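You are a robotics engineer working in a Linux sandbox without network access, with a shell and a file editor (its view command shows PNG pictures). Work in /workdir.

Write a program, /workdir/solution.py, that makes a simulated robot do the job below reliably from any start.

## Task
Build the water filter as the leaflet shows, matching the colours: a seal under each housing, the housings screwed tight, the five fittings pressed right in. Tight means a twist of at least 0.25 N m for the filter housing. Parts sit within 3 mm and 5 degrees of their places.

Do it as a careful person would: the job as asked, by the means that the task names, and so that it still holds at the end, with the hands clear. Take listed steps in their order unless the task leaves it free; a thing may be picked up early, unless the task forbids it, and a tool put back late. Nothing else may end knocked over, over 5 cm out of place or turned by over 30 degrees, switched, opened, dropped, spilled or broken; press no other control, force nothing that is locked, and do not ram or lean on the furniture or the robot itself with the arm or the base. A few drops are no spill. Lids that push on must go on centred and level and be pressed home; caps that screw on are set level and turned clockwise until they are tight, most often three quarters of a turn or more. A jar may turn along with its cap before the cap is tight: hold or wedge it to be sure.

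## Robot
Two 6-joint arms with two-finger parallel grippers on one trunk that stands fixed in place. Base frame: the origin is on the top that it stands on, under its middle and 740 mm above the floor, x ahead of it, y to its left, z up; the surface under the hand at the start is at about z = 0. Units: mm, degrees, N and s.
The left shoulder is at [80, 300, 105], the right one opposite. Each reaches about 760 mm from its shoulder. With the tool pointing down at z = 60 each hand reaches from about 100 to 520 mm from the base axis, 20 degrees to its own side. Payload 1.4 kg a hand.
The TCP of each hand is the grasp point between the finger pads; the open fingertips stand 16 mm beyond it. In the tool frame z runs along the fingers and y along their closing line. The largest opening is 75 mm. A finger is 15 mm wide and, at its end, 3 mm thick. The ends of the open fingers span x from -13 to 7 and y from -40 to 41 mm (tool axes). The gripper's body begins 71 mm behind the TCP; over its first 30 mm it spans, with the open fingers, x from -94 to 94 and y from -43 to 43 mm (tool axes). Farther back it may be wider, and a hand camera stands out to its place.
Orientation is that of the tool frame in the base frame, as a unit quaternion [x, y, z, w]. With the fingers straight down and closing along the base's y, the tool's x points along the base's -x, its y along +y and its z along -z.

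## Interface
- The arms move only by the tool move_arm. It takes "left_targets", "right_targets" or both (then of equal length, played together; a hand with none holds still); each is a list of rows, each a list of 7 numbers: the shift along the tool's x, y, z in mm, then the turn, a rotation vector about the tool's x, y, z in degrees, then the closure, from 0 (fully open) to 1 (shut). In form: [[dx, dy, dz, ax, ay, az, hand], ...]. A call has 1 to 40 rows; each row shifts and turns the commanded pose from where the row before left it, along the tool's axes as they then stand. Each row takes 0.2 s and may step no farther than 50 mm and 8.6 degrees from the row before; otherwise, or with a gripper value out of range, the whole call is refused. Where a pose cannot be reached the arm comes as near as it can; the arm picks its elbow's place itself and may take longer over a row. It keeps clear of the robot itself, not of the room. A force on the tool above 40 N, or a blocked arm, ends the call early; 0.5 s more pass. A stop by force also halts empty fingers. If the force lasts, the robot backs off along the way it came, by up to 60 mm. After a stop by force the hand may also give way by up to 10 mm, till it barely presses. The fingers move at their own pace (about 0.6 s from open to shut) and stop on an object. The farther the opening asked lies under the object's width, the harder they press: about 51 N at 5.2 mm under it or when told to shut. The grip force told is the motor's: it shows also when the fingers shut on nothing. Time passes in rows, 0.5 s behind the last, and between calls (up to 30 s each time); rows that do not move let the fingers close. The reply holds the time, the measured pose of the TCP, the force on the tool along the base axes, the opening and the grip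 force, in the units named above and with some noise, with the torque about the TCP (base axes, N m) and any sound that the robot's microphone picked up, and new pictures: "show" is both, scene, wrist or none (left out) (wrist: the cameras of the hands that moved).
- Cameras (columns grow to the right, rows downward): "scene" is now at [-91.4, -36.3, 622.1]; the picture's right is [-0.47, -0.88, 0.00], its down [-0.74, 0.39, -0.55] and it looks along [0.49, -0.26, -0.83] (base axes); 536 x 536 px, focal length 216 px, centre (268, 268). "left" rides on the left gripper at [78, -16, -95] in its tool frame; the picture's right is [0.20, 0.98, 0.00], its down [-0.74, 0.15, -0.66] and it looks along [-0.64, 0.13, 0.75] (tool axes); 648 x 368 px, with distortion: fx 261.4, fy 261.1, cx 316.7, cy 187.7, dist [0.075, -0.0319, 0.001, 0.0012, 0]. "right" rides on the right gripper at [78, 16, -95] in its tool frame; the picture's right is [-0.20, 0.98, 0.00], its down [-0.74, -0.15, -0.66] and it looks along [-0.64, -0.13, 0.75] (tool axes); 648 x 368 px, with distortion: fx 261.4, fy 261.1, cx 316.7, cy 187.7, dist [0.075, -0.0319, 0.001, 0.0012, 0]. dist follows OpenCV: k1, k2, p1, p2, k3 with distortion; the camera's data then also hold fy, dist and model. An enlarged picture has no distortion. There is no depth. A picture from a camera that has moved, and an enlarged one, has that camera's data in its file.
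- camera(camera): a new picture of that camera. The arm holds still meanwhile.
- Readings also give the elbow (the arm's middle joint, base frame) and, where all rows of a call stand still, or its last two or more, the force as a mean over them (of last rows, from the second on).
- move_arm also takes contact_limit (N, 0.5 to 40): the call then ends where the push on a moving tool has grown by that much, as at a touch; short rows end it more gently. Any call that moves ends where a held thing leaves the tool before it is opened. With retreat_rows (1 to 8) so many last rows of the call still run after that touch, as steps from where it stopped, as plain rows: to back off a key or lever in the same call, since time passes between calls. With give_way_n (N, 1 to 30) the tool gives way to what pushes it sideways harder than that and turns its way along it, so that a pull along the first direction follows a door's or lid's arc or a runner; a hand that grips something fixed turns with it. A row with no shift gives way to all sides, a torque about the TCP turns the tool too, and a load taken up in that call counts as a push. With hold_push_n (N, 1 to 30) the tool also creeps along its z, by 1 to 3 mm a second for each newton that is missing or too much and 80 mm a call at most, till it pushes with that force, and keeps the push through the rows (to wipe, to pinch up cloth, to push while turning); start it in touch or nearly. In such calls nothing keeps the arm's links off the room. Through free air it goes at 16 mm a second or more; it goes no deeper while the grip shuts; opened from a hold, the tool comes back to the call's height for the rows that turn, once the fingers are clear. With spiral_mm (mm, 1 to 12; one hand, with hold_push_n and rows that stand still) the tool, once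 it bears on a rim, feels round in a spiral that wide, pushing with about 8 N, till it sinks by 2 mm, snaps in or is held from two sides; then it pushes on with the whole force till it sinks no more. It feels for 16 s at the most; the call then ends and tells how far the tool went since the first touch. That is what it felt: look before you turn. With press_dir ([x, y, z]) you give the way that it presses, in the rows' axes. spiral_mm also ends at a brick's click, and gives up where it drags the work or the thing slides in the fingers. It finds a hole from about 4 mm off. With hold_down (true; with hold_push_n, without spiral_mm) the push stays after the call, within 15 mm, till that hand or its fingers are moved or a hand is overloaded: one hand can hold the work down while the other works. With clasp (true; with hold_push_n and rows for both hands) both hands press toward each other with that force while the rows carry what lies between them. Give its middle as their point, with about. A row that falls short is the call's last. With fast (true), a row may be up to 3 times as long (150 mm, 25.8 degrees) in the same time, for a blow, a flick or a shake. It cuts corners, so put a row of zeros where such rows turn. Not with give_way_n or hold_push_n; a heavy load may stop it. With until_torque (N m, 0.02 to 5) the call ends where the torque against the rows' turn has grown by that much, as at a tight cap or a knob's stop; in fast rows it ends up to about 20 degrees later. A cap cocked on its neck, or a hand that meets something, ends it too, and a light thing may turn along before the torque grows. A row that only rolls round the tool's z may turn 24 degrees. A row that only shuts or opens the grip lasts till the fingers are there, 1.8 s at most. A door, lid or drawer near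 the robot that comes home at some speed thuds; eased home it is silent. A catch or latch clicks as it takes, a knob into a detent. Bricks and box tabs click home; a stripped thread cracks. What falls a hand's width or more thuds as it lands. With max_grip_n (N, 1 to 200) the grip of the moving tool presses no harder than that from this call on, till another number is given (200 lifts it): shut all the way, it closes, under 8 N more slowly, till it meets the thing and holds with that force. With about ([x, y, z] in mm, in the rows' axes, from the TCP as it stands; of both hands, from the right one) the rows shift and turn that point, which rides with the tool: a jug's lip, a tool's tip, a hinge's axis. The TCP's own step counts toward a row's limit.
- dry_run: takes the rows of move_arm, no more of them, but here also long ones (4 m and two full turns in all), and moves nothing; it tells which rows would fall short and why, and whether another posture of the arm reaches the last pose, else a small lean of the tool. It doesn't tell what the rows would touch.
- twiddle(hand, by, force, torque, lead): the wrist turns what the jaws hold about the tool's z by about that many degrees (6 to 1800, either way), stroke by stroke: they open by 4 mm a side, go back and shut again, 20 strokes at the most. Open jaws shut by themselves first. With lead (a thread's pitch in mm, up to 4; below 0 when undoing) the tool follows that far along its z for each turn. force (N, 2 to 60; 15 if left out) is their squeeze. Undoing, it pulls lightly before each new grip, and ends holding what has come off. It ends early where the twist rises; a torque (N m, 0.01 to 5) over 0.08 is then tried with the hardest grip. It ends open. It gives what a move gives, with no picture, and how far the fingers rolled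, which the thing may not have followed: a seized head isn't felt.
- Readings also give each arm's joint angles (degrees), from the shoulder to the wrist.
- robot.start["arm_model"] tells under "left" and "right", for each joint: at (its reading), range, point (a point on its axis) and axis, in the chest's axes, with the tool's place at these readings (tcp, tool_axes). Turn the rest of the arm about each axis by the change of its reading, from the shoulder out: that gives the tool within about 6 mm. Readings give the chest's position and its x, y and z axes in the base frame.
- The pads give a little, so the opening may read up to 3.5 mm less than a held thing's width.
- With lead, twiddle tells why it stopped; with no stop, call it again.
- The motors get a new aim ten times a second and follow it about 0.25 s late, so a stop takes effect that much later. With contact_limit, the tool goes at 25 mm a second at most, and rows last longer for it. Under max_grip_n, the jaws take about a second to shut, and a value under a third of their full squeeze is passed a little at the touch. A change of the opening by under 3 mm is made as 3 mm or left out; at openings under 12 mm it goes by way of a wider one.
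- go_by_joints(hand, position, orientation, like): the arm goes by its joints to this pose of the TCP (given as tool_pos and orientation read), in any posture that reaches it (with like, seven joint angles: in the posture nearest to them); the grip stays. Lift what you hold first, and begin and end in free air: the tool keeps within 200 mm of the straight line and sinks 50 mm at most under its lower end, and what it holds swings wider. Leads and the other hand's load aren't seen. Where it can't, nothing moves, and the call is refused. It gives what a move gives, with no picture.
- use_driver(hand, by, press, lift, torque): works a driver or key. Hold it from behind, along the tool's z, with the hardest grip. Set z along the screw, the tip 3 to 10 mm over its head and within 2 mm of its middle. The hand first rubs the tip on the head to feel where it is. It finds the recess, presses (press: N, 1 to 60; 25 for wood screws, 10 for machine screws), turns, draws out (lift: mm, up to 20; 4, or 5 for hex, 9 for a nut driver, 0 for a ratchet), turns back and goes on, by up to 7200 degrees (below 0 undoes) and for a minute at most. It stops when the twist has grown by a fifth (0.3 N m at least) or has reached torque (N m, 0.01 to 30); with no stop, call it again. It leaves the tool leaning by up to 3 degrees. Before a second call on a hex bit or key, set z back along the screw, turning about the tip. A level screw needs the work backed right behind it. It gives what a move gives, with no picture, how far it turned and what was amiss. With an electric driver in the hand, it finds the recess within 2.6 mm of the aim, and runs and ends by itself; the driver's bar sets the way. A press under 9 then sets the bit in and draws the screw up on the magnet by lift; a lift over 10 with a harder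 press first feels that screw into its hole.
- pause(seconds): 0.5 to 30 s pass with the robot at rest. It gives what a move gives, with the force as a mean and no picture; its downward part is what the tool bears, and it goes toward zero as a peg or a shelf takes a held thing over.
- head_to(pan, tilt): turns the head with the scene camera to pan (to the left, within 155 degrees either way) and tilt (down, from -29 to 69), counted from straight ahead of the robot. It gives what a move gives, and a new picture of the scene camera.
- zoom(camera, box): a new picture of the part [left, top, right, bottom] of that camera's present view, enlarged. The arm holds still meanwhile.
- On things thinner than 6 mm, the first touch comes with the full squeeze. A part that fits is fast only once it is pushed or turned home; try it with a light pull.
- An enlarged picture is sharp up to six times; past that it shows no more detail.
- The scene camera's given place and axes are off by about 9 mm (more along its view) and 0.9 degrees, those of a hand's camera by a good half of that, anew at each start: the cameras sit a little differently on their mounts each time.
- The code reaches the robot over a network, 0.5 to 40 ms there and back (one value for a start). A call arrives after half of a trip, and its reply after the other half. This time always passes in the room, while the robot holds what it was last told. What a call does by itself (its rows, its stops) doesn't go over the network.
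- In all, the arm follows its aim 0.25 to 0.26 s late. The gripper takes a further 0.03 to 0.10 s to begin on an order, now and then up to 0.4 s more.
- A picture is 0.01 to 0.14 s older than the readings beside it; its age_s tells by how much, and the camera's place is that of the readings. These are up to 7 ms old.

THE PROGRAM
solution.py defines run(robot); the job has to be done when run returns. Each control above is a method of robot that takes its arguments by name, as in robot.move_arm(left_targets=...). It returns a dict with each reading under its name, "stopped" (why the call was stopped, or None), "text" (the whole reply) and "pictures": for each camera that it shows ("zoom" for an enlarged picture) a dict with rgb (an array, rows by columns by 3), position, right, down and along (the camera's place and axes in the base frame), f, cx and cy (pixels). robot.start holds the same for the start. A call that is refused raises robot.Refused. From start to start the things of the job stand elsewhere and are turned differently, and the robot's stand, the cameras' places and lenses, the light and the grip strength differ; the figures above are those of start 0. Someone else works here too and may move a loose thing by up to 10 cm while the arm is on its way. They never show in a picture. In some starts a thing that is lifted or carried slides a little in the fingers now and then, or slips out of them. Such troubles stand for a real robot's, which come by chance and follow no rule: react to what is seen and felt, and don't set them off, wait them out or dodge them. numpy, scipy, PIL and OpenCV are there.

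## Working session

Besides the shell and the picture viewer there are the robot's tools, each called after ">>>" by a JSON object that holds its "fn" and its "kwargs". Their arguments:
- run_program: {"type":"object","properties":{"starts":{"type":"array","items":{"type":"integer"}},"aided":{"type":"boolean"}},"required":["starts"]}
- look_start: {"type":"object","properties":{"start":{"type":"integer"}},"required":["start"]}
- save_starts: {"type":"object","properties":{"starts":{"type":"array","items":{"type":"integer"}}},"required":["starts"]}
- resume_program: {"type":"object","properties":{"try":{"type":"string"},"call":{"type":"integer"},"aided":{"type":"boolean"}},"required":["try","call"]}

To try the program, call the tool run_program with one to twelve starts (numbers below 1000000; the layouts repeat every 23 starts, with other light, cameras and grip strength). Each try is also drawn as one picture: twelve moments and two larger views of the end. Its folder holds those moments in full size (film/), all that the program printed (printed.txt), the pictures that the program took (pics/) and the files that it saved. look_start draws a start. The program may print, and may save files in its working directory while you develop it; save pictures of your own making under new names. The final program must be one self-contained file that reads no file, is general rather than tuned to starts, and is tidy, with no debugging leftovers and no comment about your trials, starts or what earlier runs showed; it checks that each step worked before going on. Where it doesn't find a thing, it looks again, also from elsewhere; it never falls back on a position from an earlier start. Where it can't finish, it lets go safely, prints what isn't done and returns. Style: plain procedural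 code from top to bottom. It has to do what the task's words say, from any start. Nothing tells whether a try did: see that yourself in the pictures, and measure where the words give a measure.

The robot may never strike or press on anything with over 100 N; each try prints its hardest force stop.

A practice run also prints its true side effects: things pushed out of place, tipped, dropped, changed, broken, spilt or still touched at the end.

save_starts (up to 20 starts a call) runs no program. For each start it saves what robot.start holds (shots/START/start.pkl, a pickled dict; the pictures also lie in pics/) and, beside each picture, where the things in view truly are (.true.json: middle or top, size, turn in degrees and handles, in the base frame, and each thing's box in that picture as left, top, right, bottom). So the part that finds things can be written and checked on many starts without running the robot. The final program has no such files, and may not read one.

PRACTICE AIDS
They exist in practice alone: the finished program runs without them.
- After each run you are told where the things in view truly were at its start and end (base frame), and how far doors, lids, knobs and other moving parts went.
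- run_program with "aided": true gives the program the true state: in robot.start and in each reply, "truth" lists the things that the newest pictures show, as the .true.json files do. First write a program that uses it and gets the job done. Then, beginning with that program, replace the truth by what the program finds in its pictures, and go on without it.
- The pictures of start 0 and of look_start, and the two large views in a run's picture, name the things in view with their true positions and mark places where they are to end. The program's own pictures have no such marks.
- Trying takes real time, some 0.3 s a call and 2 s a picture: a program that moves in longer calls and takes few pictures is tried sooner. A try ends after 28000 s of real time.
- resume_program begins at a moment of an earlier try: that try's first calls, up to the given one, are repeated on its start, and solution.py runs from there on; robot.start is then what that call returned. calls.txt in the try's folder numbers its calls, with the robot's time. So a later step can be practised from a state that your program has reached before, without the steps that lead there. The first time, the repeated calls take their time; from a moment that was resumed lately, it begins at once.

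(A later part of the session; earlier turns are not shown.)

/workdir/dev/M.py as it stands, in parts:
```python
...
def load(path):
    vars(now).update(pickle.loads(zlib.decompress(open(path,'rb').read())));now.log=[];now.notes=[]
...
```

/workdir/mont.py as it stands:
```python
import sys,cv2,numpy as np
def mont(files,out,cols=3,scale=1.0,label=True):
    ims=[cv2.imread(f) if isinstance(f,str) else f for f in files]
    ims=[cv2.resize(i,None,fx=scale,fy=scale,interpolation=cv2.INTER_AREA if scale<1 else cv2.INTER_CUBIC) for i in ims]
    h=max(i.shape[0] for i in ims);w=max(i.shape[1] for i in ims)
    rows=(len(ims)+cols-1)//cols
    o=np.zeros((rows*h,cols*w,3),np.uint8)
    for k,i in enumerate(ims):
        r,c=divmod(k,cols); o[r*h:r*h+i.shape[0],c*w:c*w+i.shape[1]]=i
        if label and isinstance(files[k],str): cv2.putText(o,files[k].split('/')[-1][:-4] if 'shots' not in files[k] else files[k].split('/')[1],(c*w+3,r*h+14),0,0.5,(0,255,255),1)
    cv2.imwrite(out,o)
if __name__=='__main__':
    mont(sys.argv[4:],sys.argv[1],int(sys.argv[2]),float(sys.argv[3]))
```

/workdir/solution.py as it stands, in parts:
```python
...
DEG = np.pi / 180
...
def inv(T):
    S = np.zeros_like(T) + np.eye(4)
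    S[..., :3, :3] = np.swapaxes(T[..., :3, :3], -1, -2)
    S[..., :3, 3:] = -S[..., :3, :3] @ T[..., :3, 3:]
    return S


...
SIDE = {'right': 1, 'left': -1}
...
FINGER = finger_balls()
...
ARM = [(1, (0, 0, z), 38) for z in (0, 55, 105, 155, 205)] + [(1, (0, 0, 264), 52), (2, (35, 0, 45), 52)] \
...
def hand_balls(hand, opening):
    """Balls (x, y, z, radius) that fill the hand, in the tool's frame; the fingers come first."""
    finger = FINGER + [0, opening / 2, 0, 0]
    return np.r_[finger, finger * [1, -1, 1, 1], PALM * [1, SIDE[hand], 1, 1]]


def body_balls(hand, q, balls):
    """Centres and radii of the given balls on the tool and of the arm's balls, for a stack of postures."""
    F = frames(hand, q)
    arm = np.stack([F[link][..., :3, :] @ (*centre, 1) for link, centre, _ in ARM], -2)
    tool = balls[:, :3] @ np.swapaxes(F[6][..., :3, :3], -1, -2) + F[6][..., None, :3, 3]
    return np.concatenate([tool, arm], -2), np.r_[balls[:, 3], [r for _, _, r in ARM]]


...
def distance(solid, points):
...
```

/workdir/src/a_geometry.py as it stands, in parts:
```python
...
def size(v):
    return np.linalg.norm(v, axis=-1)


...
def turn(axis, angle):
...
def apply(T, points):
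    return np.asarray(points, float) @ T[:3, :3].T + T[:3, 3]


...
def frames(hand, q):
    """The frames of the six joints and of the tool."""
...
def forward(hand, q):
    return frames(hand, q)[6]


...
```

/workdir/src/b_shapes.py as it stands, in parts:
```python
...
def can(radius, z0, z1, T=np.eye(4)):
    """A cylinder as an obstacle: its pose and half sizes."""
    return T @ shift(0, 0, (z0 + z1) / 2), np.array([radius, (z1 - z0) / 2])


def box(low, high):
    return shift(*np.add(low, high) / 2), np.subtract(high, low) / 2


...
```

```bash
cd /workdir; cat src/l_mounting.py src/z_run.py; cat dev/debug.py; cat dev/resume.py; cat dev/p1.py; cat dev/x_probe.py
```

```text
# ---------------------------------------------------------------- mounting things on the base

TIGHT = .34  # N m of twist beyond that of free turning
MISSES = np.mgrid[-4:4.1:.25, -4:4.1:.25, :1].reshape(3, -1).T  # where an opening may be, from where it appears to be
TURNING = dict(GRASPS, housing=np.array([
    SimpleNamespace(tool=G, width=width, opening=opening, cost=cost, back=np.zeros(3)) for height in (97, 88, 76)
    for G, width, opening, cost in across(56, (height,), (0,), spare=14, leans=range(-60, 61, 15), cost=(97 - height) / 20)]))


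def seat_for(kind, colour):
    """A thing's place on the base, with heights counted from there.

    turned counts a housing's steps of ten degrees.
    It is brought in at rise, meets the rim unless it is centred to within play, is in once it is below inside,
    and is lowered to short with the given push.
    """
    if kind in SOCKETS:
        pose, heights, push = SOCKETS[kind][0] @ shift(0, 0, SOCKET_TOP - 15), (24, 15, 12, 1.5, 1.1), 9
    else:
        pose = NECKS[colour] @ shift(0, 0, DECK)
        heights, push = {'seal': ((28, 15, 18, 13, 1.6), 0), 'housing': ((104, 15, 13.2, 10, 1.6), 4)}.get(kind, ((32, 23, 12, 0, 2.4), 2))
    return SimpleNamespace(kind=kind, colour=colour, pose=pose, push=push, thing=None, entered=False, snapped=False, turned=0,
                           **dict(zip(('rise', 'rim', 'inside', 'short', 'play'), heights)))


def offset_from(hand, seat):
    """Looks at the held thing over its seat; gives the seat's place and the thing's offset from it."""
    arm, p = now.arms[hand], observe(hand)
    require(p['held'], f'the {seat.kind} has slipped out')
    require(p['base seen'], 'the base is not to be seen')
    place = (p['base'] @ seat.pose)[:3, 3]
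    print('  off', len(now.log), f"base {p['base score']:.2f}", place - (now.base @ seat.pose)[:3, 3], (arm.tool @ arm.in_hand)[:3, 3] - place, (arm.tool @ arm.in_hand)[:2, 2] / DEG, arm.force)  #dbg
    return place, (arm.tool @ arm.in_hand)[:3, 3] - place


def push_home(hand, seat, tool):
    """Pushes the fitting that the hand holds harder and harder, till it snaps in."""
    q = inverse(hand, tool)[0]
    for push in (16, 21, 25, 29, 32, 35):
        seat.snapped = seat.snapped or 'snap' in drive(hand, [q], 5, press=push, still=2)['text']
        print('  push', len(now.log), push, seat.snapped, (inv(tool) @ now.arms[hand].tool)[:3, 3], now.arms[hand].force)  #dbg
        if seat.snapped:
            break
    drive(hand, [q], 12, press=1)


def insert(hand, seat, spin):
    """Lowers the held thing into its seat, trying other spots as long as it meets the rim."""
    arm, fitting = now.arms[hand], seat.kind in SOCKETS
    odds, aim = np.exp(-(size(MISSES) / 2.2) ** 2), np.zeros(3)
    catches = np.exp(-(size(MISSES[:, None] - MISSES) / seat.play) ** 4)

    def tool_at(height):
        facing = arm.tool @ arm.in_hand if SHAPES[seat.kind]['round'] else now.base @ seat.pose @ spin
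        return shift(*place + aim + height * UP) @ turn(2, np.arctan2(facing[1, 0], facing[0, 0])) @ inv(arm.in_hand)

    planned = arm.in_hand
    place, off = offset_from(hand, seat)
    require(size(apply(arm.in_hand @ inv(planned), [(0, 0, 0), (0, 0, -60)]) - [(0, 0, 0), (0, 0, -60)]).max() < 9,
            f'the {seat.kind} has slid in the fingers')
    if seat.kind == 'housing':
        pinpoint(hand, tool_at(seat.rise), tool_at(seat.rise - 12), arm.in_hand[:3, 3], 2)
        drive(hand, line(hand, tool_at(78)), 8, still=2)
        require(short_of(hand, tool_at(78)) < 10, 'the housing has caught on the cartridge')
    for _ in range(12 if fitting else 4):
        drive(hand, line(hand, tool_at(seat.rim + 8)), 10, still=2)
        place, off = offset_from(hand, seat)
        pinpoint(hand, tool_at(seat.rim + 4), tool_at(seat.rim - 6), arm.in_hand[:3, 3], seat.play * .6)
        path = line(hand, tool_at(seat.short - 1))
        seat.snapped = 'snap' in drive(hand, [*path, path[-1]], 5, press=[0] * len(path) + [seat.push], still=2)['text']
        place, off = offset_from(hand, seat)
        if seat.snapped or off[2] < seat.inside and (seat.kind != 'seal' or size(off[:2]) < 2):
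            seat.entered = True
            break
        ray = place + off - (arm.tool @ arm.eye)[:3, 3]
        odds *= 1 - .8 * np.exp(-(size(MISSES - off * [1, 1, 0]) / seat.play) ** 4)
        odds *= np.exp(-(size(MISSES + ray * [1, 1, 0] * np.clip(seat.rim - off[2], -2, 2) / ray[2]) / 4) ** 2)
        aim = MISSES[(catches @ odds).argmax()]
        print('  MISS', len(now.log), 'next', aim)  #dbg
    require(seat.entered or not fitting, f'the {seat.kind} does not go in')
    if fitting and rate_pushes(hand, arm.tool @ arm.in_hand, [present_grasp(hand)])[0] < 6:
        push_home(hand, seat, tool_at(0))
    elif seat.push:
        drive(hand, line(hand, tool_at(off[2] + 1))[-1:], 12)


def measure(hand, thing, seat):
    """A thing's pose from its seat, as the hand's camera shows it from here or else from nearby; None if it is not there."""
    arm, play = now.arms[hand], .3 if seat.kind in SOCKETS else 1
    facing = levelled(inv(now.base) @ thing.pose)[:3, :3]
    for view in range(3):
        if view:
            choice = viewpoints(hand, middle(thing), 130 + SHAPES[thing.kind]['reach'], 260, 55 * DEG, 25)
            if not len(choice) or not attempt(travel, hand, choice[abs(size((choice - arm.q) * SWEEP) - 160).argmin()]):
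                continue
        p = observe(hand, thing)
        T = p['base'] @ seat.pose
        T[:3, :3] = T[:3, :3] @ facing
        score, S = max((settle(thing.kind, raised(T, height), p, [4, 2.5, 1.5, 1], (play, play, 4, 1.5, 1.5, 20))
                        for height in (0, 6, 12)), key=lambda fit: fit[0])
        found = inv(p['base'] @ seat.pose) @ S
        now.notes.append(('fit', len(now.log), thing.kind, inv(p['pose']) @ S, score))  #dbg
        print('  measured', len(now.log), f"{score:.2f} base {p['base score']:.2f}", untwist(found) * [1, 1, 1, 57, 57, 57])  #dbg
        if score > .4:
            thing.pose = now.base @ seat.pose @ shift(0, 0, found[2, 3]) @ turn(2, untwist(levelled(found))[5])
            return found
    return None


def holder():
    return next((hand for hand, arm in now.arms.items() if arm.held), None)


def bring(seat):
    """Brings a thing to its seat, by way of the table where it has to be gripped anew, and lets go of it there."""
    for _ in range(5):
        plan = None if holder() else fetch(seat.kind, seat)
        hand = holder()
        arm = now.arms[hand]
        cost = rate_seats(hand, arm.held, seat, [present_grasp(hand)])[:, 0]
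        if arm.doubts < 2 and cost.min() < (40 if plan is None or plan.place is None else 2):
            break
        lay_down(hand, seat)
    require(arm.held, f'the {seat.kind} cannot be brought to its place')
    spin = SPINS[cost.argmin()]
    print('SEAT', len(now.log), seat.kind, f'{cost.min():.1f}', cost.argmin() * 15)  #dbg
    checkpoint('held ' + seat.kind)  #dbg
    arm.doubts += 1
    travel(hand, inverse(hand, raised(now.base @ seat.pose @ spin, seat.rise + 4) @ inv(arm.in_hand))[0])
    seat.entered = False
    if not attempt(insert, hand, seat, spin) and not seat.entered and observe(hand)['held']:
        arm.held.trouble[hand] += 1.5
        drive(hand, line(hand, raised(arm.tool, max(5, seat.rise + seat.pose[2, 3] - (arm.tool @ arm.in_hand)[2, 3]))), 10)
        require(False, f'the {seat.kind} has to be brought in anew')
    arm.held.seat, seat.thing, seat.hand = seat, arm.held, hand
    let_go(hand)


def mount(seat):
    """Puts a thing in its seat and checks how it sits."""
    if not seat.thing:
        bring(seat)
    thing = seat.thing
    found = measure(seat.hand, thing, seat)
    if not seat.snapped and (found is None or found[2, 3] > (13.3 if seat.kind == 'housing' else 11 if seat.kind in SOCKETS else 3)):
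        thing.seat = seat.thing = None
        resight(observe(seat.hand, thing), thing)
        require(False, f'the {seat.kind} does not sit right')


def plan_stroke(thing, angles):
    """The hand and grasp that can best turn a seated thing, and through which of the angles."""
    grasps, best = TURNING[thing.kind], (np.inf,)
    for hand in hands():
        cost = rate_holds(hand, thing, thing.pose @ turn(2, angles), grasps, 0)
        for first in range(36 if thing.kind == 'housing' else 1):
            total = (np.maximum.accumulate(cost[first:])[1:] / 2 + [grasp.cost for grasp in grasps] + thing.trouble[hand]
                     + 2.5 * angles[-1] / (angles[first + 1:, None] - angles[first]))
            last, g = np.unravel_index(total.argmin(), total.shape)
            best = min(best, (total.min(), hand, grasps[g], angles[first:first + last + 2]), key=lambda plan: plan[0])
    require(len(best) > 1, f'the {thing.kind} cannot be turned')
    print('STROKE', len(now.log), f'{best[0]:.1f}', best[1], inv(best[2].tool)[:3, 2], inv(best[2].tool)[:3, 3], best[3][[0, -1]] / DEG)  #dbg
    return best[1:]


def close_in(hand, thing, grasp, angles):
    """Brings the open fingers round a seated thing; gives the postures that turn it through the angles."""
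    tools = thing.pose @ turn(2, angles) @ grasp.tool
    path = np.array(way_out(hand, inverse(hand, tools[0])[0], hand_balls(hand, grasp.opening), obstacles(hand)))
    was = now.base @ thing.seat.pose
    travel(hand, path[-1], grasp.opening)
    drive(hand, path[-1:], 8)
    correction = shift(*(observe(hand)['base'] @ thing.seat.pose - was)[:3, 3])
    require(size(correction[:3, 3]) < 9, 'the base has moved')
    drive(hand, inverse(hand, correction @ forward(hand, path[::-1]))[0], 9, still=2)
    return inverse(hand, correction @ tools)[0]


def tighten(seat):
    """Screws a housing down, stroke by stroke, till the twist rises, and checks that it has come down."""
    thing = seat.thing
    hand, grasp, angles = plan_stroke(thing, -10 * DEG * np.arange(61))
    arm, stroke = now.arms[hand], close_in(hand, thing, grasp, angles)
    felt, squeeze, limit, at = [.06] * 3, 26, seat.turned + 200, 0
    while felt[-1] < np.median(felt) + TIGHT and seat.turned < limit:
        if at == 0:
            grip(hand, 0, squeeze)
            require(abs(arm.opening - grasp.width) < 6, 'the fingers missed the housing')
        some = stroke[at + 1:at + (4 if seat.turned < 75 else 2)]
        drive(hand, some, 15, press=squeeze / 6, max_grip_n=squeeze)
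        at, seat.turned = at + len(some), seat.turned + len(some)
        felt.append(arm.torque[2])
        print('  turn', len(now.log), seat.turned, (inv(forward(hand, some[-1])) @ arm.tool)[:3, 3], arm.force, (arm.torque * 100).round(), arm.opening)  #dbg
        if felt[-1] > np.median(felt) + TIGHT / 2:
            squeeze = min(squeeze + 10, 56)
        if at == len(stroke) - 1 and felt[-1] < np.median(felt) + TIGHT:
            drive(hand, some[-1:], 15, still=0)
            grip(hand, grasp.opening)
            drive(hand, stroke[::-1], 28, still=2)
            at = 0
    drive(hand, stroke[at:at + 1], 15, still=0)
    grip(hand, grasp.opening)
    withdraw(hand)
    found = measure(hand, thing, seat)
    require(seat.turned < limit and (found is None or found[2, 3] < 8), 'the housing is not tight')


def press(seat):
    """Grips a fitting anew that has not snapped into its socket yet, and pushes it home."""
    thing, options = seat.thing, []
    poses, grasps = spun(thing.kind, thing.pose), GRASPS[thing.kind]
    for hand in hands():
        cost = rate_holds(hand, thing, poses, grasps, 0) + rate_pushes(hand, poses, grasps) + [grasp.cost for grasp in grasps]
        options.append((cost.min() + thing.trouble[hand], hand, *np.unravel_index(cost.argmin(), cost.shape)))
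    cost, hand, spin, g = min(options)
    print('PRESS', len(now.log), f'{cost:.1f}', hand, inv(grasps[g].tool)[:3, 2], inv(grasps[g].tool)[:3, 3])  #dbg
    require(cost < np.inf, f'the {thing.kind} cannot be pressed')
    thing.trouble[hand] += 1.5
    q = close_in(hand, thing, grasps[g], np.array([spin * 15 * DEG]))[0]
    grip(hand, 0, 55)
    push_home(hand, seat, raised(forward(hand, q), (now.base @ seat.pose - thing.pose)[2, 3]))
    grip(hand, grasps[g].opening)
    withdraw(hand)
    found = measure(hand, thing, seat)
    require(seat.snapped or found is not None and found[2, 3] < 1, f'the {thing.kind} is not pressed home')


def align(seat):
    """Turns a fitting in its socket till it points as the leaflet shows."""
    thing = seat.thing
    for _ in range(7):
        angle = -untwist(inv(now.base @ seat.pose) @ thing.pose)[5]
        if abs(angle) < 2.2 * DEG:
            return
        hand, grasp, angles = plan_stroke(thing, np.linspace(0, angle, 2 + int(abs(angle) / (10 * DEG))))
        stroke = close_in(hand, thing, grasp, angles)
        grip(hand, 0, 40)
        drive(hand, stroke, 8, press=1, still=2)
        thing.pose = thing.pose @ turn(2, angles[-1])
        grip(hand, grasp.opening)
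        withdraw(hand)
        require(measure(hand, thing, seat) is not None, f'the {thing.kind} is not to be seen')
    require(False, f'the {thing.kind} does not point the right way')


# ---------------------------------------------------------------- the job

def recover():
    """Gets both hands clear after a setback and finds out whether they still hold anything."""
    for hand, arm in now.arms.items():
        if size(arm.q - PARK) > .15:
            if arm.held:
                attempt(check_hold, hand, observe(hand))
            elif arm.closure == 1:
                attempt(grip, hand, min(arm.opening + 12, 75))
            attempt(withdraw, hand)


def persist(step, seat, tries):
    for _ in range(tries):
        if attempt(step, seat):
            return
        recover()
    require(False, f'giving up on the {seat.kind}')


def plan_job():
    """The seats in the leaflet's order; of the necks, the one farthest from the arms comes first."""
    necks = sorted(NECKS, key=lambda colour: -min(size((now.base @ NECKS[colour])[:2, 3] - (60, y)) for y in (-300, 300)))
    now.seats = ([seat_for(kind or colour, colour) for kind in ('seal', None, 'housing') for colour in necks]
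                 + [seat_for(kind, SOCKETS[kind][1]) for kind in ('bung', 'gauge', 'elbow', 'spout', 'knob')])


def build():
    while now.seats:
        seat = now.seats[0]
        if not seat.thing:
            persist(mount, seat, 8)
            checkpoint('mounted ' + seat.kind)  #dbg
        if seat.kind == 'housing':
            persist(tighten, seat, 3)
        if seat.kind in SOCKETS and not seat.snapped:
            persist(press, seat, 3)
        if not SHAPES[seat.kind]['round']:
            persist(align, seat, 3)
        now.seats.pop(0)
        checkpoint('done ' + seat.kind)  #dbg


def prepare():
    survey()
    calibrate()
    search(8)
    plan_job()
    checkpoint('prepared')  #dbg


def run(robot):
    wake(robot)
    if attempt(prepare):
        attempt(build)
        for seat in now.seats:
            print(f'Not done: the {seat.kind} at the {seat.colour} seat')
    else:
        print('Not done: nothing has been built')
    if holder():
        attempt(lay_down, holder(), now.seats[0])
    for hand in SIDE:
        attempt(park, hand)


import pickle, time, traceback, zlib
cv2.setNumThreads(1)
np.set_printoptions(precision=1, suppress=True, linewidth=200)


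def state():
    d = {k: v for k, v in vars(now).items() if k not in ('robot', 'log', 'notes')}
    if 'scene' in d:
        d['scene'] = {k: v for k, v in d['scene'].items() if k not in ('image', 'screens', 'known')}
    return zlib.compress(pickle.dumps(d), 1)


def checkpoint(name=''):
    n = len(now.log)
    open(f'state_{n}.pkl', 'wb').write(state())
    print('==', n, name, 'cpu %.0f' % time.process_time(), 't %.0f' % max([l[2].get('time_s', 0) for l in now.log if l] + [0]), flush=True)


def dump():
    pickle.dump((now.log, now.notes), open('log.pkl', 'wb'))


def restore(robot, path):
    vars(now).update(pickle.loads(zlib.decompress(open(path, 'rb').read())))
    now.robot, now.notes = robot, []
    vars(now).setdefault('stale', False)
    for seat in now.seats:
        vars(seat).update(vars(seat_for(seat.kind, seat.colour)), **{k: v for k, v in vars(seat).items() if k in ('thing', 'snapped', 'turned', 'entered')})
    now.log = [None] * int(path.split('_')[-1][:-4])
    take_readings(robot.start)


def quietly(job):
    """Sends the debug prints to trace.txt and shows only the setbacks."""
    import sys
    out, sys.stdout = sys.stdout, open('trace.txt', 'w', buffering=1)
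    try:
        job()
    except BaseException:
        print('CRASH', ' | '.join(l.strip() for l in traceback.format_exc().splitlines() if not set(l) <= set(' ~^'))[-600:])
    finally:
        sys.stdout = out
        dump()
        lines = [l for l in open('trace.txt') if l.startswith(('Setback', 'Not done', 'CRASH'))]
        print(''.join([l[9:] for l in lines if l.startswith('Setback')][:6] + [l for l in lines if l.startswith('Not')][:1] + [l for l in lines if l.startswith('CRASH')]), 'calls', len(now.log), 'cpu %.0f' % time.process_time())


if 'run' in globals():
    real_run = run

    def run(robot):
        quietly(lambda: real_run(robot))
# usage: resume.py RUNFOLDER CALL [step] : builds a solution.py that goes on from a checkpoint
import sys,os,glob
d=glob.glob('/workdir/runs/'+sys.argv[1]+'*')[0] if not os.path.isdir('/workdir/runs/'+sys.argv[1]) else '/workdir/runs/'+sys.argv[1]
n=sys.argv[2];count=int(sys.argv[3]) if len(sys.argv)>3 else 99
open('/tmp/r.py','w').write(f'''
def go(robot):
    restore(robot,'{d}/state_{n}.pkl')
    del now.seats[{count}:]
    {sys.argv[4] if len(sys.argv)>4 else 'pass'}
    attempt(build)
    for seat in now.seats: print('Not done:',seat.kind)
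    for hand in SIDE: attempt(park, hand)
def run(robot):
    quietly(lambda: go(robot))
''')
os.system('cd /workdir && python build.py /tmp/r.py')
print(os.path.basename(d),n)
exec(open('/workdir/dev/M.py').read());import re,collections
P=pickle.load(open('runs/037_start22/probe.pkl','rb'))
print(collections.Counter(re.sub(r'[-\d.,\[\] ]+',' ',r)[:110] for _,_,r,_ in P).most_common(8))
FREE=[];HIT=[]
for h,qs,r,c in P:
    m=re.search(r"\(row (\d+): the arm would meet the robot's body; short by ([\d.]+) mm",r)
    if m:
        k=int(m[1]);FREE+=[(h,q,c) for q in qs[max(k-4,1):k]];HIT.append((h,qs[k],c,float(m[2]),qs[k-1]))
    elif r.startswith('every'): FREE+=[(h,q,c) for q in qs[-9::4]]
print(len(FREE),len(HIT))
pickle.dump((FREE,HIT),open('/tmp/hit.pkl','wb'))
def feats(h,q):
    balls=hand_balls(h,30);c,rad=body_balls(h,q,balls);n=len(balls)
    D=np.array([np.delete(distance(s,c)-rad,[n,n+1,n+2]) for s in FIXTURES]);k=np.unravel_index(D.argmin(),D.shape)
    own=size(c[:n,None]-c[None,n:n+6])-rad[:n,None]-rad[None,n:n+6];j=np.unravel_index(own.argmin(),own.shape)
    return D.min(),k[0],(balls[k[1],:3].round() if k[1]<n else 'arm%d'%(k[1]-n+3)),own.min(),balls[j[0],:3].round(),j[1]
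if __name__=='__main__':
  for h,q,c,s,_ in HIT[:400:9]:
    f=feats(h,q);print(h[0],(q/DEG).round(),c,s,'fix %.0f'%f[0],*f[1:3],'own %.0f'%f[3],*f[4:])
def go(robot):
    wake(robot)
    for hand in SIDE:
        resync(hand); drive(hand,[PARK])
    out=[]
    for hand,count in (('right',520),('left',130)):
        q=RNG.uniform(LOW,HIGH,(400000,6));T=forward(hand,q)
        ok=(T[:,2,3]>8)&(T[:,2,3]<170)&(T[:,0,3]>30)&(T[:,2,2]<-.15)&(T[:,1,3]*SIDE[hand]>-640)
        q=q[ok];qi,room=inverse(hand,T[ok]);q=q[(room>2*DEG)&(size(qi-q)<.01)]
        balls=hand_balls(hand,30);q=q[lowest(forward(hand,q),balls)>0][:20000]
        c,rad=body_balls(hand,q,balls[::2]);n=len(balls[::2])
        D=np.min([np.delete(distance(s,c)-rad,[n,n+1,n+2],1).min(1) for s in BODY],0)
        own=(size(c[:,:n:3,None]-c[:,None,n:n+5])-rad[:n:3,None]-rad[n:n+5]).min((1,2))
        g=np.minimum(D,own-20);q=q[(g>-25)&(g<35)][:count]
        for a in q:
            arm=now.arms[hand];s=np.r_[np.linspace(0,.65,9),np.linspace(.65,1,33)[1:]]
            start=arm.aim;qs=start+(a-start)*s[:,None]
            qs[:,[0,4,5]]=(start+(a-start)*np.minimum(s[:,None]/.65,1))[:,[0,4,5]]
            P=forward(hand,qs);closure=float(RNG.choice([0,.6,1]));rows=[[*map(float,untwist(inv(a)@b)/[1,1,1,DEG,DEG,DEG]),closure] for a,b in zip(P,P[1:])]
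            try: r=robot.dry_run(**{hand+'_targets':rows})['text']
            except robot.Refused as e: r='REFUSED '+str(e)
            out.append((hand,qs,r,closure))
    pickle.dump(out,open('probe.pkl','wb'))
def run(robot):
    quietly(lambda: go(robot))
```

```bash
cd /workdir; cat dev/M.py; cat dev/W.py; cat dev/ed.py; cat build.py; python build.py; python dev/p1.py | head -50
```

```text
import sys,zlib,traceback,glob,pickle,time,json;sys.path.insert(0,'/workdir')
for _f in sorted(glob.glob('/workdir/src/*.py')): exec(compile(open(_f).read(),_f,'exec'))
from mont import mont
np.set_printoptions(precision=2,suppress=True,linewidth=200)
def runlog(d): return pickle.load(open(d+'/log.pkl','rb'))
def runpic(d,L,i,cam):
    p=dict(L[i][2]['pictures'][cam]);f=f'{d}/pics/{i:03d}_{cam}.png';p['rgb']=cv2.imread(f)[...,::-1].copy();return p
def old_survey(d):
    L=runlog(d);sc=runpic(d,L,2,'scene');n=[i for i,l in enumerate(L) if l[0]=='camera'][0]
    big=cv2.resize(sc['rgb'],None,fx=4,fy=4,interpolation=cv2.INTER_CUBIC)
    for i in range(3,n):
        u,v=L[i][1]['box'][:2];t=runpic(d,L,i,'zoom')['rgb'];o=big[4*v:4*v+536,4*u:4*u+536];o[:]=np.clip(t*(o.mean((0,1))/t.mean((0,1))),0,255)
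    b=np.array([L[i][1]['box'] for i in range(3,n)])*4;u,v=b[:,:2].min(0);U,V=b[:,2:].max(0)
    return dict(sc,rgb=big[v:V,u:U].copy(),f=sc['f']*4,cx=sc['cx']*4-u,cy=sc['cy']*4-v),L[n][2]['truth']
SURV=sorted(glob.glob('/workdir/runs/00[89]_start*'))
KIND={'filter base':'base','seal ring':'seal','sediment cartridge':'yellow','carbon cartridge':'black','resin cartridge':'orange','filter housing':'housing','inlet elbow':'elbow','pressure gauge':'gauge','drain bung':'bung','tap knob':'knob','swan spout':'spout'}
def show(p,g=1.4): return np.clip(p['image'][...,::-1]*g,0,255).astype(np.uint8)
def paint(im,p,m,Tc,col=(0,255,255),z=1,screens=()):
    c=outline(m,Tc,p,600)
    for u in (pixel(p,apply(Tc,c['points']))+.5)*z-.5: cv2.circle(im,tuple(np.round(u).astype(int).tolist()),1 if z>1 else 0,col,-1)
def crop(p,m,Tc,n=260,screens=(),pad=1.4):
    uv=pixel(p,apply(Tc,m['faces'].reshape(-1,3)));w=min(np.ptp(uv,axis=0).max()*pad,700);c=(uv.min(0)+uv.max(0))/2;z=n/w
    A=np.array([[z,0,n/2-z*c[0]],[0,z,n/2-z*c[1]]]);im=cv2.warpAffine(show(p),A,(n,n),flags=cv2.INTER_CUBIC)
    for u in pixel(p,apply(Tc,outline(m,Tc,p,150)['points'])): cv2.circle(im,tuple(np.round(A@np.r_[u,1]).astype(int).tolist()),1,(0,255,255),-1)
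    return im
PAL=np.array([(150,120,90),(255,255,255),(0,0,0),(0,0,220),(0,130,255),(0,230,230),(90,150,190),(0,170,0),(255,50,0),(255,200,120)],np.uint8)
def load(path):
    vars(now).update(pickle.loads(zlib.decompress(open(path,'rb').read())));now.log=[];now.notes=[]
def looks_of(run):
    d=glob.glob(f'/workdir/runs/{run}*')[0];log,notes=pickle.load(open(d+'/log.pkl','rb'))
    looks=[n for n in notes if n[0]=='look'];files=sorted(glob.glob(d+'/pics/*_right.png')+glob.glob(d+'/pics/*_left.png'),key=lambda f:int(f.split('/')[-1].split('_')[0]))[-len(looks):]
    for n,fn in zip(looks,files):
        p=picture(dict(n[8],rgb=cv2.imread(fn)[...,::-1].copy()));p['screens'].append(screen(p,apply(inv(n[4]),hand_faces(n[5]))));p['pose']=n[3];p['n']=n[2];p['note']=n
        yield p
def sheet(ims,k):
    ims=list(ims);ims+=[ims[0]*0]*(-len(ims)%k);cv2.imwrite('/tmp/a.png',np.vstack([np.hstack(ims[i:i+k]) for i in range(0,len(ims),k)]))
def checkpoint(name=''): pass
exec(open('/workdir/dev/M.py').read());exec(open('/workdir/dev/fake.py').read());cv2.setNumThreads(1)
WORLDS={int(d.split('start')[-1]):w for k in (0,1) for d,w,tr,D in pickle.load(open(f'/tmp/world{k}.pkl','rb'))}
TRUTHS={int(d.split('start')[-1]):tr for k in (0,1) for d,w,tr,D in pickle.load(open(f'/tmp/world{k}.pkl','rb'))}
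DS={int(d.split('start')[-1]):D for k in (0,1) for d,w,tr,D in pickle.load(open(f'/tmp/world{k}.pkl','rb'))}
def world(s,built=True):
    fake_world(WORLDS[s])
    R=[t for t in now.things if t.kind=='rack'][0];R.pose=levelled(R.pose)
    if R.pose[0,0]<0: R.pose=R.pose@turn(2,np.pi)
    if not things_of('spout'): now.things.append(SimpleNamespace(kind='spout',pose=R.pose@shift(-83.5,-29.7,8.5)@turn(2,-90*DEG)@turn(0,3*DEG),seat=None))
    for t in TRUTHS[s]:
        k=KIND.get(t['name'])
        if k in SOCKETS and (not things_of(k) or k=='bung'):
            now.things=[x for x in now.things if x.kind!=k]
            T=turn(2,(t['yaw']+{'elbow':-88}.get(k,180))*DEG)@SHAPES[k]['rests'][0]
            T[:2,3]+=apply(inv(DS[s]),t['centre'])[:2]-apply(T,SHAPES[k]['centre'])[:2]
            now.things.append(SimpleNamespace(kind=k,pose=T,seat=None))
    now.fields[1:]=[(a,b,np.where(np.min([size(CELLS-middle(t)*[1,1,0]) for t in things_of(*SOCKETS)],0)<70,99,f)) for a,b,f in now.fields[1:]]
    for t in now.things: t.trouble=dict(left=0,right=0)
    if built:
        now.things=[t for t in now.things if t.kind not in ('seal','housing',*NECKS)]
        for c in NECKS: now.things.append(SimpleNamespace(kind='housing',pose=now.base@NECKS[c]@shift(0,0,35),seat=True))
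import glob as _g
def _p(f): return _g.glob('/workdir/src/'+f+'*')[0]
def sub(f,a,b,n=1):
    s=open(_p(f)).read();assert s.count(a)==1 or (n==0 and a in s),(f,s.count(a),a);open(_p(f),'w').write(s.replace(a,b))
def redef(f,name,text):
    import re
    s=open(_p(f)).read();m=re.search(r'^def '+name+r'\(.*?(?=^\n\n\S|\Z)',s,re.S|re.M);assert m,name
    open(_p(f),'w').write(s[:m.start()]+text.strip('\n')+'\n'+s[m.end():])
import sys,glob
final='--final' in sys.argv
extra=[a for a in sys.argv[1:] if not a.startswith('--')]
src=''.join(open(f).read() for f in sorted(glob.glob('/workdir/src/*.py')))
if final:
    src=''.join(l for l in src.splitlines(True) if not l.rstrip().endswith('#dbg'))
else:
    src=src.replace('import cv2\n','import os\nos.environ["OMP_NUM_THREADS"]=os.environ["OPENBLAS_NUM_THREADS"]="1"\nimport cv2\n',1)+open('/workdir/dev/debug.py').read()
for f in extra: src+='\n'+open(f).read()
open('/workdir/solution.py','w').write(src)
compile(src,'solution.py','exec');print(len(src.splitlines()),'lines')
2052 lines
[("right hand would fall short: row (row : the arm would meet the robot's body; short by mm and degrees; no clear", 279), ('every row is in reach', 251), ("left hand would fall short: row (row : the arm would meet the robot's body; short by mm and degrees; no clear ", 65), ('right hand would fall short: row (row : the arm would meet the other arm; short by mm and degrees; no clear po', 30), ("right hand would fall short: row (row : the arm would meet the robot's body; short by mm and degrees; another ", 14), ("left hand would fall short: row (row : the arm would meet the robot's body; short by mm and degrees; another p", 6), ('left hand would fall short: row (row : the arm would meet the other arm; short by mm and degrees; no clear pos', 5)]
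2209 364
r [-117.  -22.   69.   -3.   70.  -10.] 1.0 7.0 fix 31 3 [ 83.  17. -99.] own 70 [ 83.  17. -99.] 0
r [-116.  -13.   68.   45.   60.  113.] 0.6 8.0 fix 37 3 [-83.   0. -73.] own 50 [ -44.    0. -135.] 0
r [ 99. -20.  73.  44. -69. -87.] 0.6 9.0 fix 37 3 [-83.   0. -73.] own 26 [ -44.    0. -166.] 0
r [-13.  -2.  62.  59. -48. -64.] 0.6 6.0 fix 29 3 [-79.  28. -53.] own 45 [-57.  32. -73.] 0
r [-71.  20.  49.  79.  39.  27.] 0.0 8.0 fix 23 3 [-83. -32. -73.] own 41 [ -4. -32. -73.] 1
r [ 42. -61.  79.  32.  44.  61.] 0.0 7.0 fix 62 3 [-43. -28. -53.] own 17 [ -44.    0. -166.] 0
r [-87.   1.  50.  76.  33.  79.] 0.0 4.0 fix 38 4 [-79. -28. -53.] own 28 [-83. -32. -73.] 0
r [  5. -55.  75.  49.  66.   2.] 0.6 5.0 fix 34 4 [ 83.  17. -99.] own 11 [ -44.    0. -166.] 0
r [ 30. -53.  53.  44.  34. -22.] 0.6 6.0 fix 54 4 [ 83.  17. -99.] own 8 [ 83.  17. -99.] 0
r [124. -14.  21.  62. -64. -22.] 0.0 44.0 fix -10 0 arm12 own 100 [ 83.  17. -99.] 3
r [ 19. -40.  51.  76. -23. 106.] 0.0 8.0 fix 55 4 [ -2. -24. -31.] own 24 [-25. -28. -53.] 0
r [ 136.  -28.   47.   82.  -26. -107.] 1.0 7.0 fix 64 4 [-79.  28. -53.] own 19 [-79.  28. -53.] 0
r [-51.  -6.  44.  73. -14.  80.] 0.0 4.0 fix 31 3 [ -7. -17.  14.] own 48 [ -6. -28. -53.] 0
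r [ 28. -38.  60.  44.  74.  -9.] 0.6 6.0 fix 55 4 [ 83.  17. -99.] own 16 [ 83.  17. -99.] 0
r [ 79. -36.  75.  -4.   8.  30.] 1.0 4.0 fix 12 2 [ 5. 17. 14.] own 78 [ -44.    0. -166.] 0
r [-67. -74.  81.  33.  33. -77.] 1.0 3.0 fix 5 0 arm5 own 6 [ -44.    0. -166.] 0
r [-23.   6.  59.  63. -55. -34.] 1.0 7.0 fix 25 3 [-79.  28. -53.] own 43 [ 83.  17. -99.] 2
r [ 91. -58.  56.  66. -13. -65.] 0.6 5.0 fix 67 4 [ -5.  27. -43.] own 27 [-30.  32. -73.] 0
r [-19. -41.  53.  71. -16. -80.] 0.0 4.0 fix 59 4 [-59.  27. -43.] own 27 [-61.  28. -53.] 0
r [-71.   7.  64.  79.  60.  20.] 1.0 6.0 fix 29 4 [-83. -32. -73.] own 23 [ -44.    0. -105.] 0
r [-88.   1.  42.  70.  -7.   3.] 0.6 5.0 fix 18 3 [-3. 17. 14.] own -3 [ 83.  17. -99.] 1
r [-45. -35.  68.  28. -58.  25.] 1.0 5.0 fix 15 3 [ 83.  17. -99.] own 44 [ 83.  17. -99.] 0
r [-93. -59.  49.  60.  60. -45.] 1.0 5.0 fix 60 4 [ 83.  17. -99.] own 5 [ 83.  17. -99.] 0
r [ 68. -49.  54.  40. -21.  -3.] 0.0 8.0 fix 51 4 [ 83.  17. -99.] own 9 [ 83.  17. -99.] 0
r [-79. -13.  44.  81. -13.  50.] 1.0 7.0 fix 19 4 [  5. -17.  14.] own 13 [  1. -21. -11.] 0
r [-61. -36.  57.  65.  30.  15.] 1.0 6.0 fix 47 4 [ -6. -28. -53.] own 17 [ -4. -32. -73.] 0
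r [ 94.  25.   5.  67. -30. -68.] 1.0 6.0 fix 31 2 [-79.  28. -53.] own 185 [ 83.  17. -99.] 5
r [ 25. -30.  71.  47.  66.  70.] 0.0 7.0 fix 43 3 [-79. -28. -53.] own 31 [ -44.    0. -166.] 0
r [105. -32.  35.  40.  -7. -85.] 1.0 6.0 fix 9 0 [-79. -28. -53.] own 184 [ -44.    0. -166.] 2
r [ 94.  -1.  17.  50. -49.  76.] 0.0 4.0 fix 11 0 [ 83.  17. -99.] own 208 [ -44.    0. -166.] 5
r [-18. -44.  40.  82.  38. -32.] 0.6 4.0 fix 95 4 [  5. -17.  14.] own -9 [ 83.  17. -99.] 2
r [110. -20.  35.  49. -43.  26.] 0.0 4.0 fix 4 0 arm12 own 93 [ 83.  17. -99.] 0
r [-38. -20.  53.  68.  -1.  69.] 0.0 8.0 fix 43 4 [ -5. -27. -43.] own 27 [ -6. -28. -53.] 0
l [-106.   -9.   21.   72.   45.  -32.] 0.6 3.0 fix -3 0 arm12 own 87 [ 83. -17. -99.] 1
l [-137.  -30.   37.   27.   67.   82.] 0.0 26.0 fix -0 0 [-79.  28. -53.] own 168 [ 83. -17. -99.] 3
l [ 29. -60.  72.  56.  54.  86.] 0.0 5.0 fix 39 6 [-83. -32. -73.] own 15 [ -44.    0. -135.] 0
l [ 43.  -9.  50.  76.  45. -94.] 0.6 7.0 fix 43 5 [ 5. 17. 14.] own 37 [ -4.  32. -73.] 0
l [-112.  -12.   33.   56.   65.   22.] 1.0 24.0 fix -26 0 arm12 own 82 [ 83. -17. -99.] 2
l [  40.  -68.   76.   50.  -53. -101.] 0.6 5.0 fix 37 6 [-83.  32. -73.] own 6 [ -44.    0. -135.] 0
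l [-71. -34.  65.   7. -52.  82.] 1.0 9.0 fix 33 0 [ -7. -17.  14.] own 112 [ -44.    0. -166.] 0
l [-77. -33.  59.  13. -44.  89.] 0.0 5.0 fix 28 0 [-10. -17.  10.] own 130 [ -44.    0. -166.] 0
```

```bash
cd /workdir; cat > dev/p2.py <<'E'
exec(open('/workdir/dev/M.py').read())
FREE,HIT=pickle.load(open('/tmp/hit.pkl','rb'))
D=[(h,q,c,0) for h,q,c in FREE]+[(h,q,c,1) for h,q,c,s,_ in HIT]
C=[];F0=[];F1=[];Y=[];SD=[];Q=[]
for h,q,c,y in D:
    b=hand_balls(h,75*(1-c));cc,r=body_balls(h,q,b);F=frames(h,q)
    C.append(cc);F0.append(apply(inv(F[0]),cc));F1.append(apply(inv(F[1]),cc));Y.append(y);SD.append(-300*SIDE[h]);Q.append(q)
C,F0,F1,Y,SD,Q=map(np.array,(C,F0,F1,Y,SD,Q));n=len(b);nf=2*len(FINGER)
G=np.zeros(len(r),int);G[:nf]=np.where(b[:nf,2]>-25,0,1);G[nf:nf+12]=2;G[nf+12:nf+15]=3;G[nf+15]=2;G[nf+16:n]=4;G[n:n+5]=5;G[n+5:n+7]=6;G[n+7:n+10]=7;G[n+10:]=8
names='tips fingerback palm motor camera upper elbow fore wrist'.split()
Cb=C-np.c_[60+0*SD,SD,0*SD][:,None]
def parts(x):
    r0,r1,h1,a,bb,h3,r4,h4,r6,z6,r7,y7=x[:12];rr=r+np.r_[0,x[12:20]][G]
    out=np.stack([distance(can(r0,0,450,turn(1,-17*DEG)),C),distance(can(r1,-99,h1),C),distance(box((-a,-bb,-99),(a,bb,h3)),Cb),distance(can(r4,-99,h4),Cb),
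       distance(can(r6,z6,264),F1),distance(can(r7,-y7,y7,turn(0,90*DEG)),F1)])-rr
    out[2:4,:,n:n+5]=99;out[1,:,n:n+3]=99;out[4:,:,n:n+10]=99
    return out
def gap(x): return parts(x).min((0,2))
x0=np.array([46,66,52,52,122,28,64,90,50,0,50,40]+[0]*8,float);sp=np.array([20]*12+[10]*8)
def res(x):
    g=gap(x);return np.r_[np.where(Y,2*np.maximum(g+1,0),np.minimum(g,0))/3,(x-x0)/sp]
f=least_squares(res,x0,diff_step=None,x_scale=sp,loss='soft_l1',max_nfev=30,jac=lambda x:np.array([(res(x+e)-res(x-e))/2 for e in np.eye(20)]).T)
x=f.x;print(x[:12].round(),dict(zip(names[1:],x[12:].round())),f.cost)
g=gap(x);print('hits',np.quantile(g[Y==1],[.1,.5,.8,.9,.95,.99,1]));print('free',np.quantile(g[Y==0],[0,.01,.05,.1,.3,.5]))
P=parts(x)
for k in np.argsort(-g*Y)[:14]:
    i,j=np.unravel_index(P[:,k].argmin(),P[:,k].shape);print((Q[k]/DEG).round(),D[k][2],'%.0f'%g[k],i,names[G[j]])
for q in ((77,-28,68,50,-37,-97),(94,-23,66,57,-37,-76)):
    q=np.radians(q);b=hand_balls('right',20);cc,r=body_balls('right',q,b);F=frames('right',q)
    C=cc[None];F1=apply(inv(F[1]),cc)[None];Cb=C-[60,-300,0];p=parts(x)[:,0];print(p.min(1),[names[G[j]] for j in p.argmin(1)])
E
time python dev/p2.py
```

```text
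[ 47.  67.  46.  37. 113.  56.  61. 143.  44. -37.  48.  35.] {'fingerback': np.float64(-6.0), 'palm': np.float64(5.0), 'motor': np.float64(-6.0), 'camera': np.float64(-5.0), 'upper': np.float64(-0.0), 'elbow': np.float64(-5.0), 'fore': np.float64(-4.0), 'wrist': np.float64(-9.0)} 979.7015281014468
hits [-13.81  -2.58   3.29   7.69  11.85  34.69  96.72]
free [-19.71 -12.13  -5.88  -2.47   3.78   9.66]
[ 77.  58. -56.  78.  48. -26.] 0.6 97 0 elbow
[ 85.  56. -44.  56. -70.  58.] 1.0 68 0 elbow
[-92.  44. -17.  64.  30.  60.] 1.0 58 0 elbow
[ 84.  50. -12.  80. -71.  28.] 0.0 56 1 camera
[-71. -34.  65.   7. -52.  82.] 1.0 22 0 tips
[ 68.  -5.  48.   2.  61. -11.] 1.0 20 0 tips
[ 66. -20.  56.   8.  51.  -3.] 1.0 19 0 tips
[-99.  40. -11.  43.  66.  36.] 0.0 18 0 fore
[ 85.  -9.  36.  23.  17. -13.] 1.0 18 0 palm
[ 57. -11.  45.  85. -23. -81.] 1.0 17 5 palm
[-103.  -15.   49.   60.   -0.   44.] 1.0 17 2 tips
[ 94.  25.   5.  67. -30. -68.] 1.0 15 0 palm
[ 62. -16.  72. -20.  45.  81.] 1.0 14 0 tips
[ 61. -20.  60.   8.  51.   8.] 0.6 14 1 tips
[105.88  99.    -8.37  10.88  14.38  13.54] ['wrist', 'upper', 'palm', 'palm', 'palm', 'palm']
[ 64.76  78.98 -18.51   7.9    4.68   4.86] ['wrist', 'wrist', 'palm', 'palm', 'palm', 'palm']
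real	2m25.934s
user	2m19.080s
sys	0m6.793s
```

```bash
cd /workdir; cat > dev/p3.py <<'E'
exec(open('/workdir/dev/M.py').read());import sys
FREE,HIT=pickle.load(open('/tmp/hit.pkl','rb'))
D=[(h,q,c,0) for h,q,c in FREE]+[(h,q,c,1) for h,q,c,s,_ in HIT]
D=[d for d in D if forward(d[0],d[1])[1,3]*SIDE[d[0]]<120]
Y=np.array([d[3] for d in D]);S=np.array([SIDE[d[0]] for d in D]);Q=np.array([d[1] for d in D])
F=np.array([frames(d[0],d[1]) for d in D]);T=F[:,6]
hand0=np.array([(-3,38,8,8),(-3,-38,8,8),(-25,45,-25,22),(-25,-45,-25,22),(-60,45,-50,25),(-60,-45,-50,25),(-65,20,-75,30),(-65,-20,-75,30),(-20,20,-75,30),(-20,-20,-75,30),(-44,0,-110,32),(-44,0,-166,36),(83,17,-99,18),(35,9,-101,8)],float)
half0=np.array([(-3,38,8,8),(-25,45,-25,22),(-60,45,-50,25),(-65,20,-75,30),(-20,20,-75,30),(-44,0,-110,32),(-44,0,-166,36),(83,17,-99,18)],float)
arm=np.stack([F[:,l,:3,:]@(*c,1) for l,c,_ in ARM[5:]],1);ar=np.array([a[2] for a in ARM[5:]],float)
def seg(P,a,b):
    a=np.broadcast_to(a,(len(P),3))[:,None];b=np.broadcast_to(b,(len(P),3))[:,None];d=b-a;t=np.clip(((P-a)*d).sum(-1)/(d*d).sum(-1),0,1);return size(P-a-t[...,None]*d)
base=np.c_[60+0*S,-300*S,0*S].astype(float)
def parts(x):
    h=x[:32].reshape(8,4);b=np.r_[h,h[:5]*[1,-1,1,1]];p=x[32:]
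    P=np.einsum('nij,nkj->nki',T[:,:3,:3],b[None,:,:3]*np.c_[1+0*S,S,1+0*S][:,None])+T[:,None,:3,3]
    P=np.concatenate([P,arm],1);r=np.r_[b[:,3],ar+p[[0,0,1,1,1,2,2,2]]]
    out=np.stack([seg(P,(0,0,0),(-131,0,430))-p[3],seg(P,(0,0,-30),(0,0,p[4]))-p[5],seg(P,base+[0,-p[6],p[7]],base+[0,p[6],p[7]])-p[8],
      seg(P,base,base+[0,0,p[9]])-p[10],seg(P,F[:,1,:3,:]@(0,0,p[11],1),F[:,1,:3,:]@(0,0,264,1))-p[12],seg(P,F[:,1,:3,:]@(0,-p[13],0,1),F[:,1,:3,:]@(0,p[13],0,1))-p[14]])-r
    out[3:,:,13:18]=99
    return out
def gap(x): return parts(x).min((0,2))
x0=np.r_[half0.ravel(),0,0,0,46,5,60,80,4,52,80,60,0,45,15,48];sp=np.r_[[8]*32,[20]*15]
def res(x):
    g=gap(x);return np.r_[np.where(Y,2*np.maximum(g+1,0),np.minimum(g,0))/2,(x-x0)/sp]
f=least_squares(res,x0,x_scale=sp,loss='soft_l1',max_nfev=50,jac=lambda x:np.array([(res(x+e)-res(x-e))/2 for e in np.eye(len(x0))]).T)
x=f.x;print(x[:32].reshape(8,4).round(),x[32:].round(),f.cost)
g=gap(x);print('hits',np.quantile(g[Y==1],[.1,.5,.8,.9,.95,.99,1]));print('free',np.quantile(g[Y==0],[0,.01,.05,.1,.3,.5]))
P=parts(x)
for k in list(np.argsort(-g*Y)[:8])+list(np.argsort(g*(1-Y))[:8]):
    i,j=np.unravel_index(P[:,k].argmin(),P[:,k].shape);print(Y[k],(Q[k]/DEG).round(),D[k][2],'%.0f'%g[k],i,j)
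E
time python dev/p3.py
```

```text
[[  -4.   40.   10.   13.]
 [  -2.   46.  -41.   19.]
 [ -78.   49.  -62.   23.]
 [ -72.   10.  -87.   31.]
 [  -6.   56.  -66.   15.]
 [ -44.    3. -110.   35.]
 [ -42.   -0. -172.   35.]
 [  85.   19. -110.   19.]] [ -2.   0.  -0.  37.  -2.  65.  73.  26.  41. 113.  48.  -0.  37.   0.  44.] 455.7322486268522
hits [-10.43  -3.34  -0.07   1.31   4.04  11.29  56.93]
free [-12.35  -5.76  -2.19  -0.55   4.08   8.89]
1 [ 84.  50. -12.  80. -71.  28.] 0.0 57 1 7
1 [ 94.  25.   5.  67. -30. -68.] 1.0 16 0 2
1 [ 61. -20.  60.   8.  51.   8.] 0.6 12 0 0
1 [ 75.  -4.  39.  32. -21.  62.] 0.6 11 0 7
1 [-71. -34.  65.   7. -52.  82.] 1.0 11 0 0
1 [ 34. -70.  68.  39.  17.  19.] 0.6 11 5 7
1 [-77. -33.  59.  13. -44.  89.] 0.0 7 0 0
1 [ 42. -63.  63.  55. -45.  47.] 0.0 7 5 7
0 [ 76. -30.  58.  50. -54.  40.] 0.0 -12 2 7
0 [46.  8. 45. 73. -4. 34.] 1.0 -12 2 0
0 [-122.   18.   59.   70.   74.   45.] 0.0 -11 2 10
0 [-83. -62.  74.  40.  61. -74.] 0.0 -11 2 7
0 [-18. -44.  40.  82.  38. -32.] 0.6 -11 4 7
0 [-71.  20.  48.  79.  39.  27.] 0.0 -9 2 10
0 [ 61. -16.  73.  55. -53. -68.] 1.0 -9 3 2
0 [-61. -17.  41.  82.  27. -32.] 0.6 -9 4 7
real	0m45.743s
user	0m44.934s
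sys	0m2.128s
```

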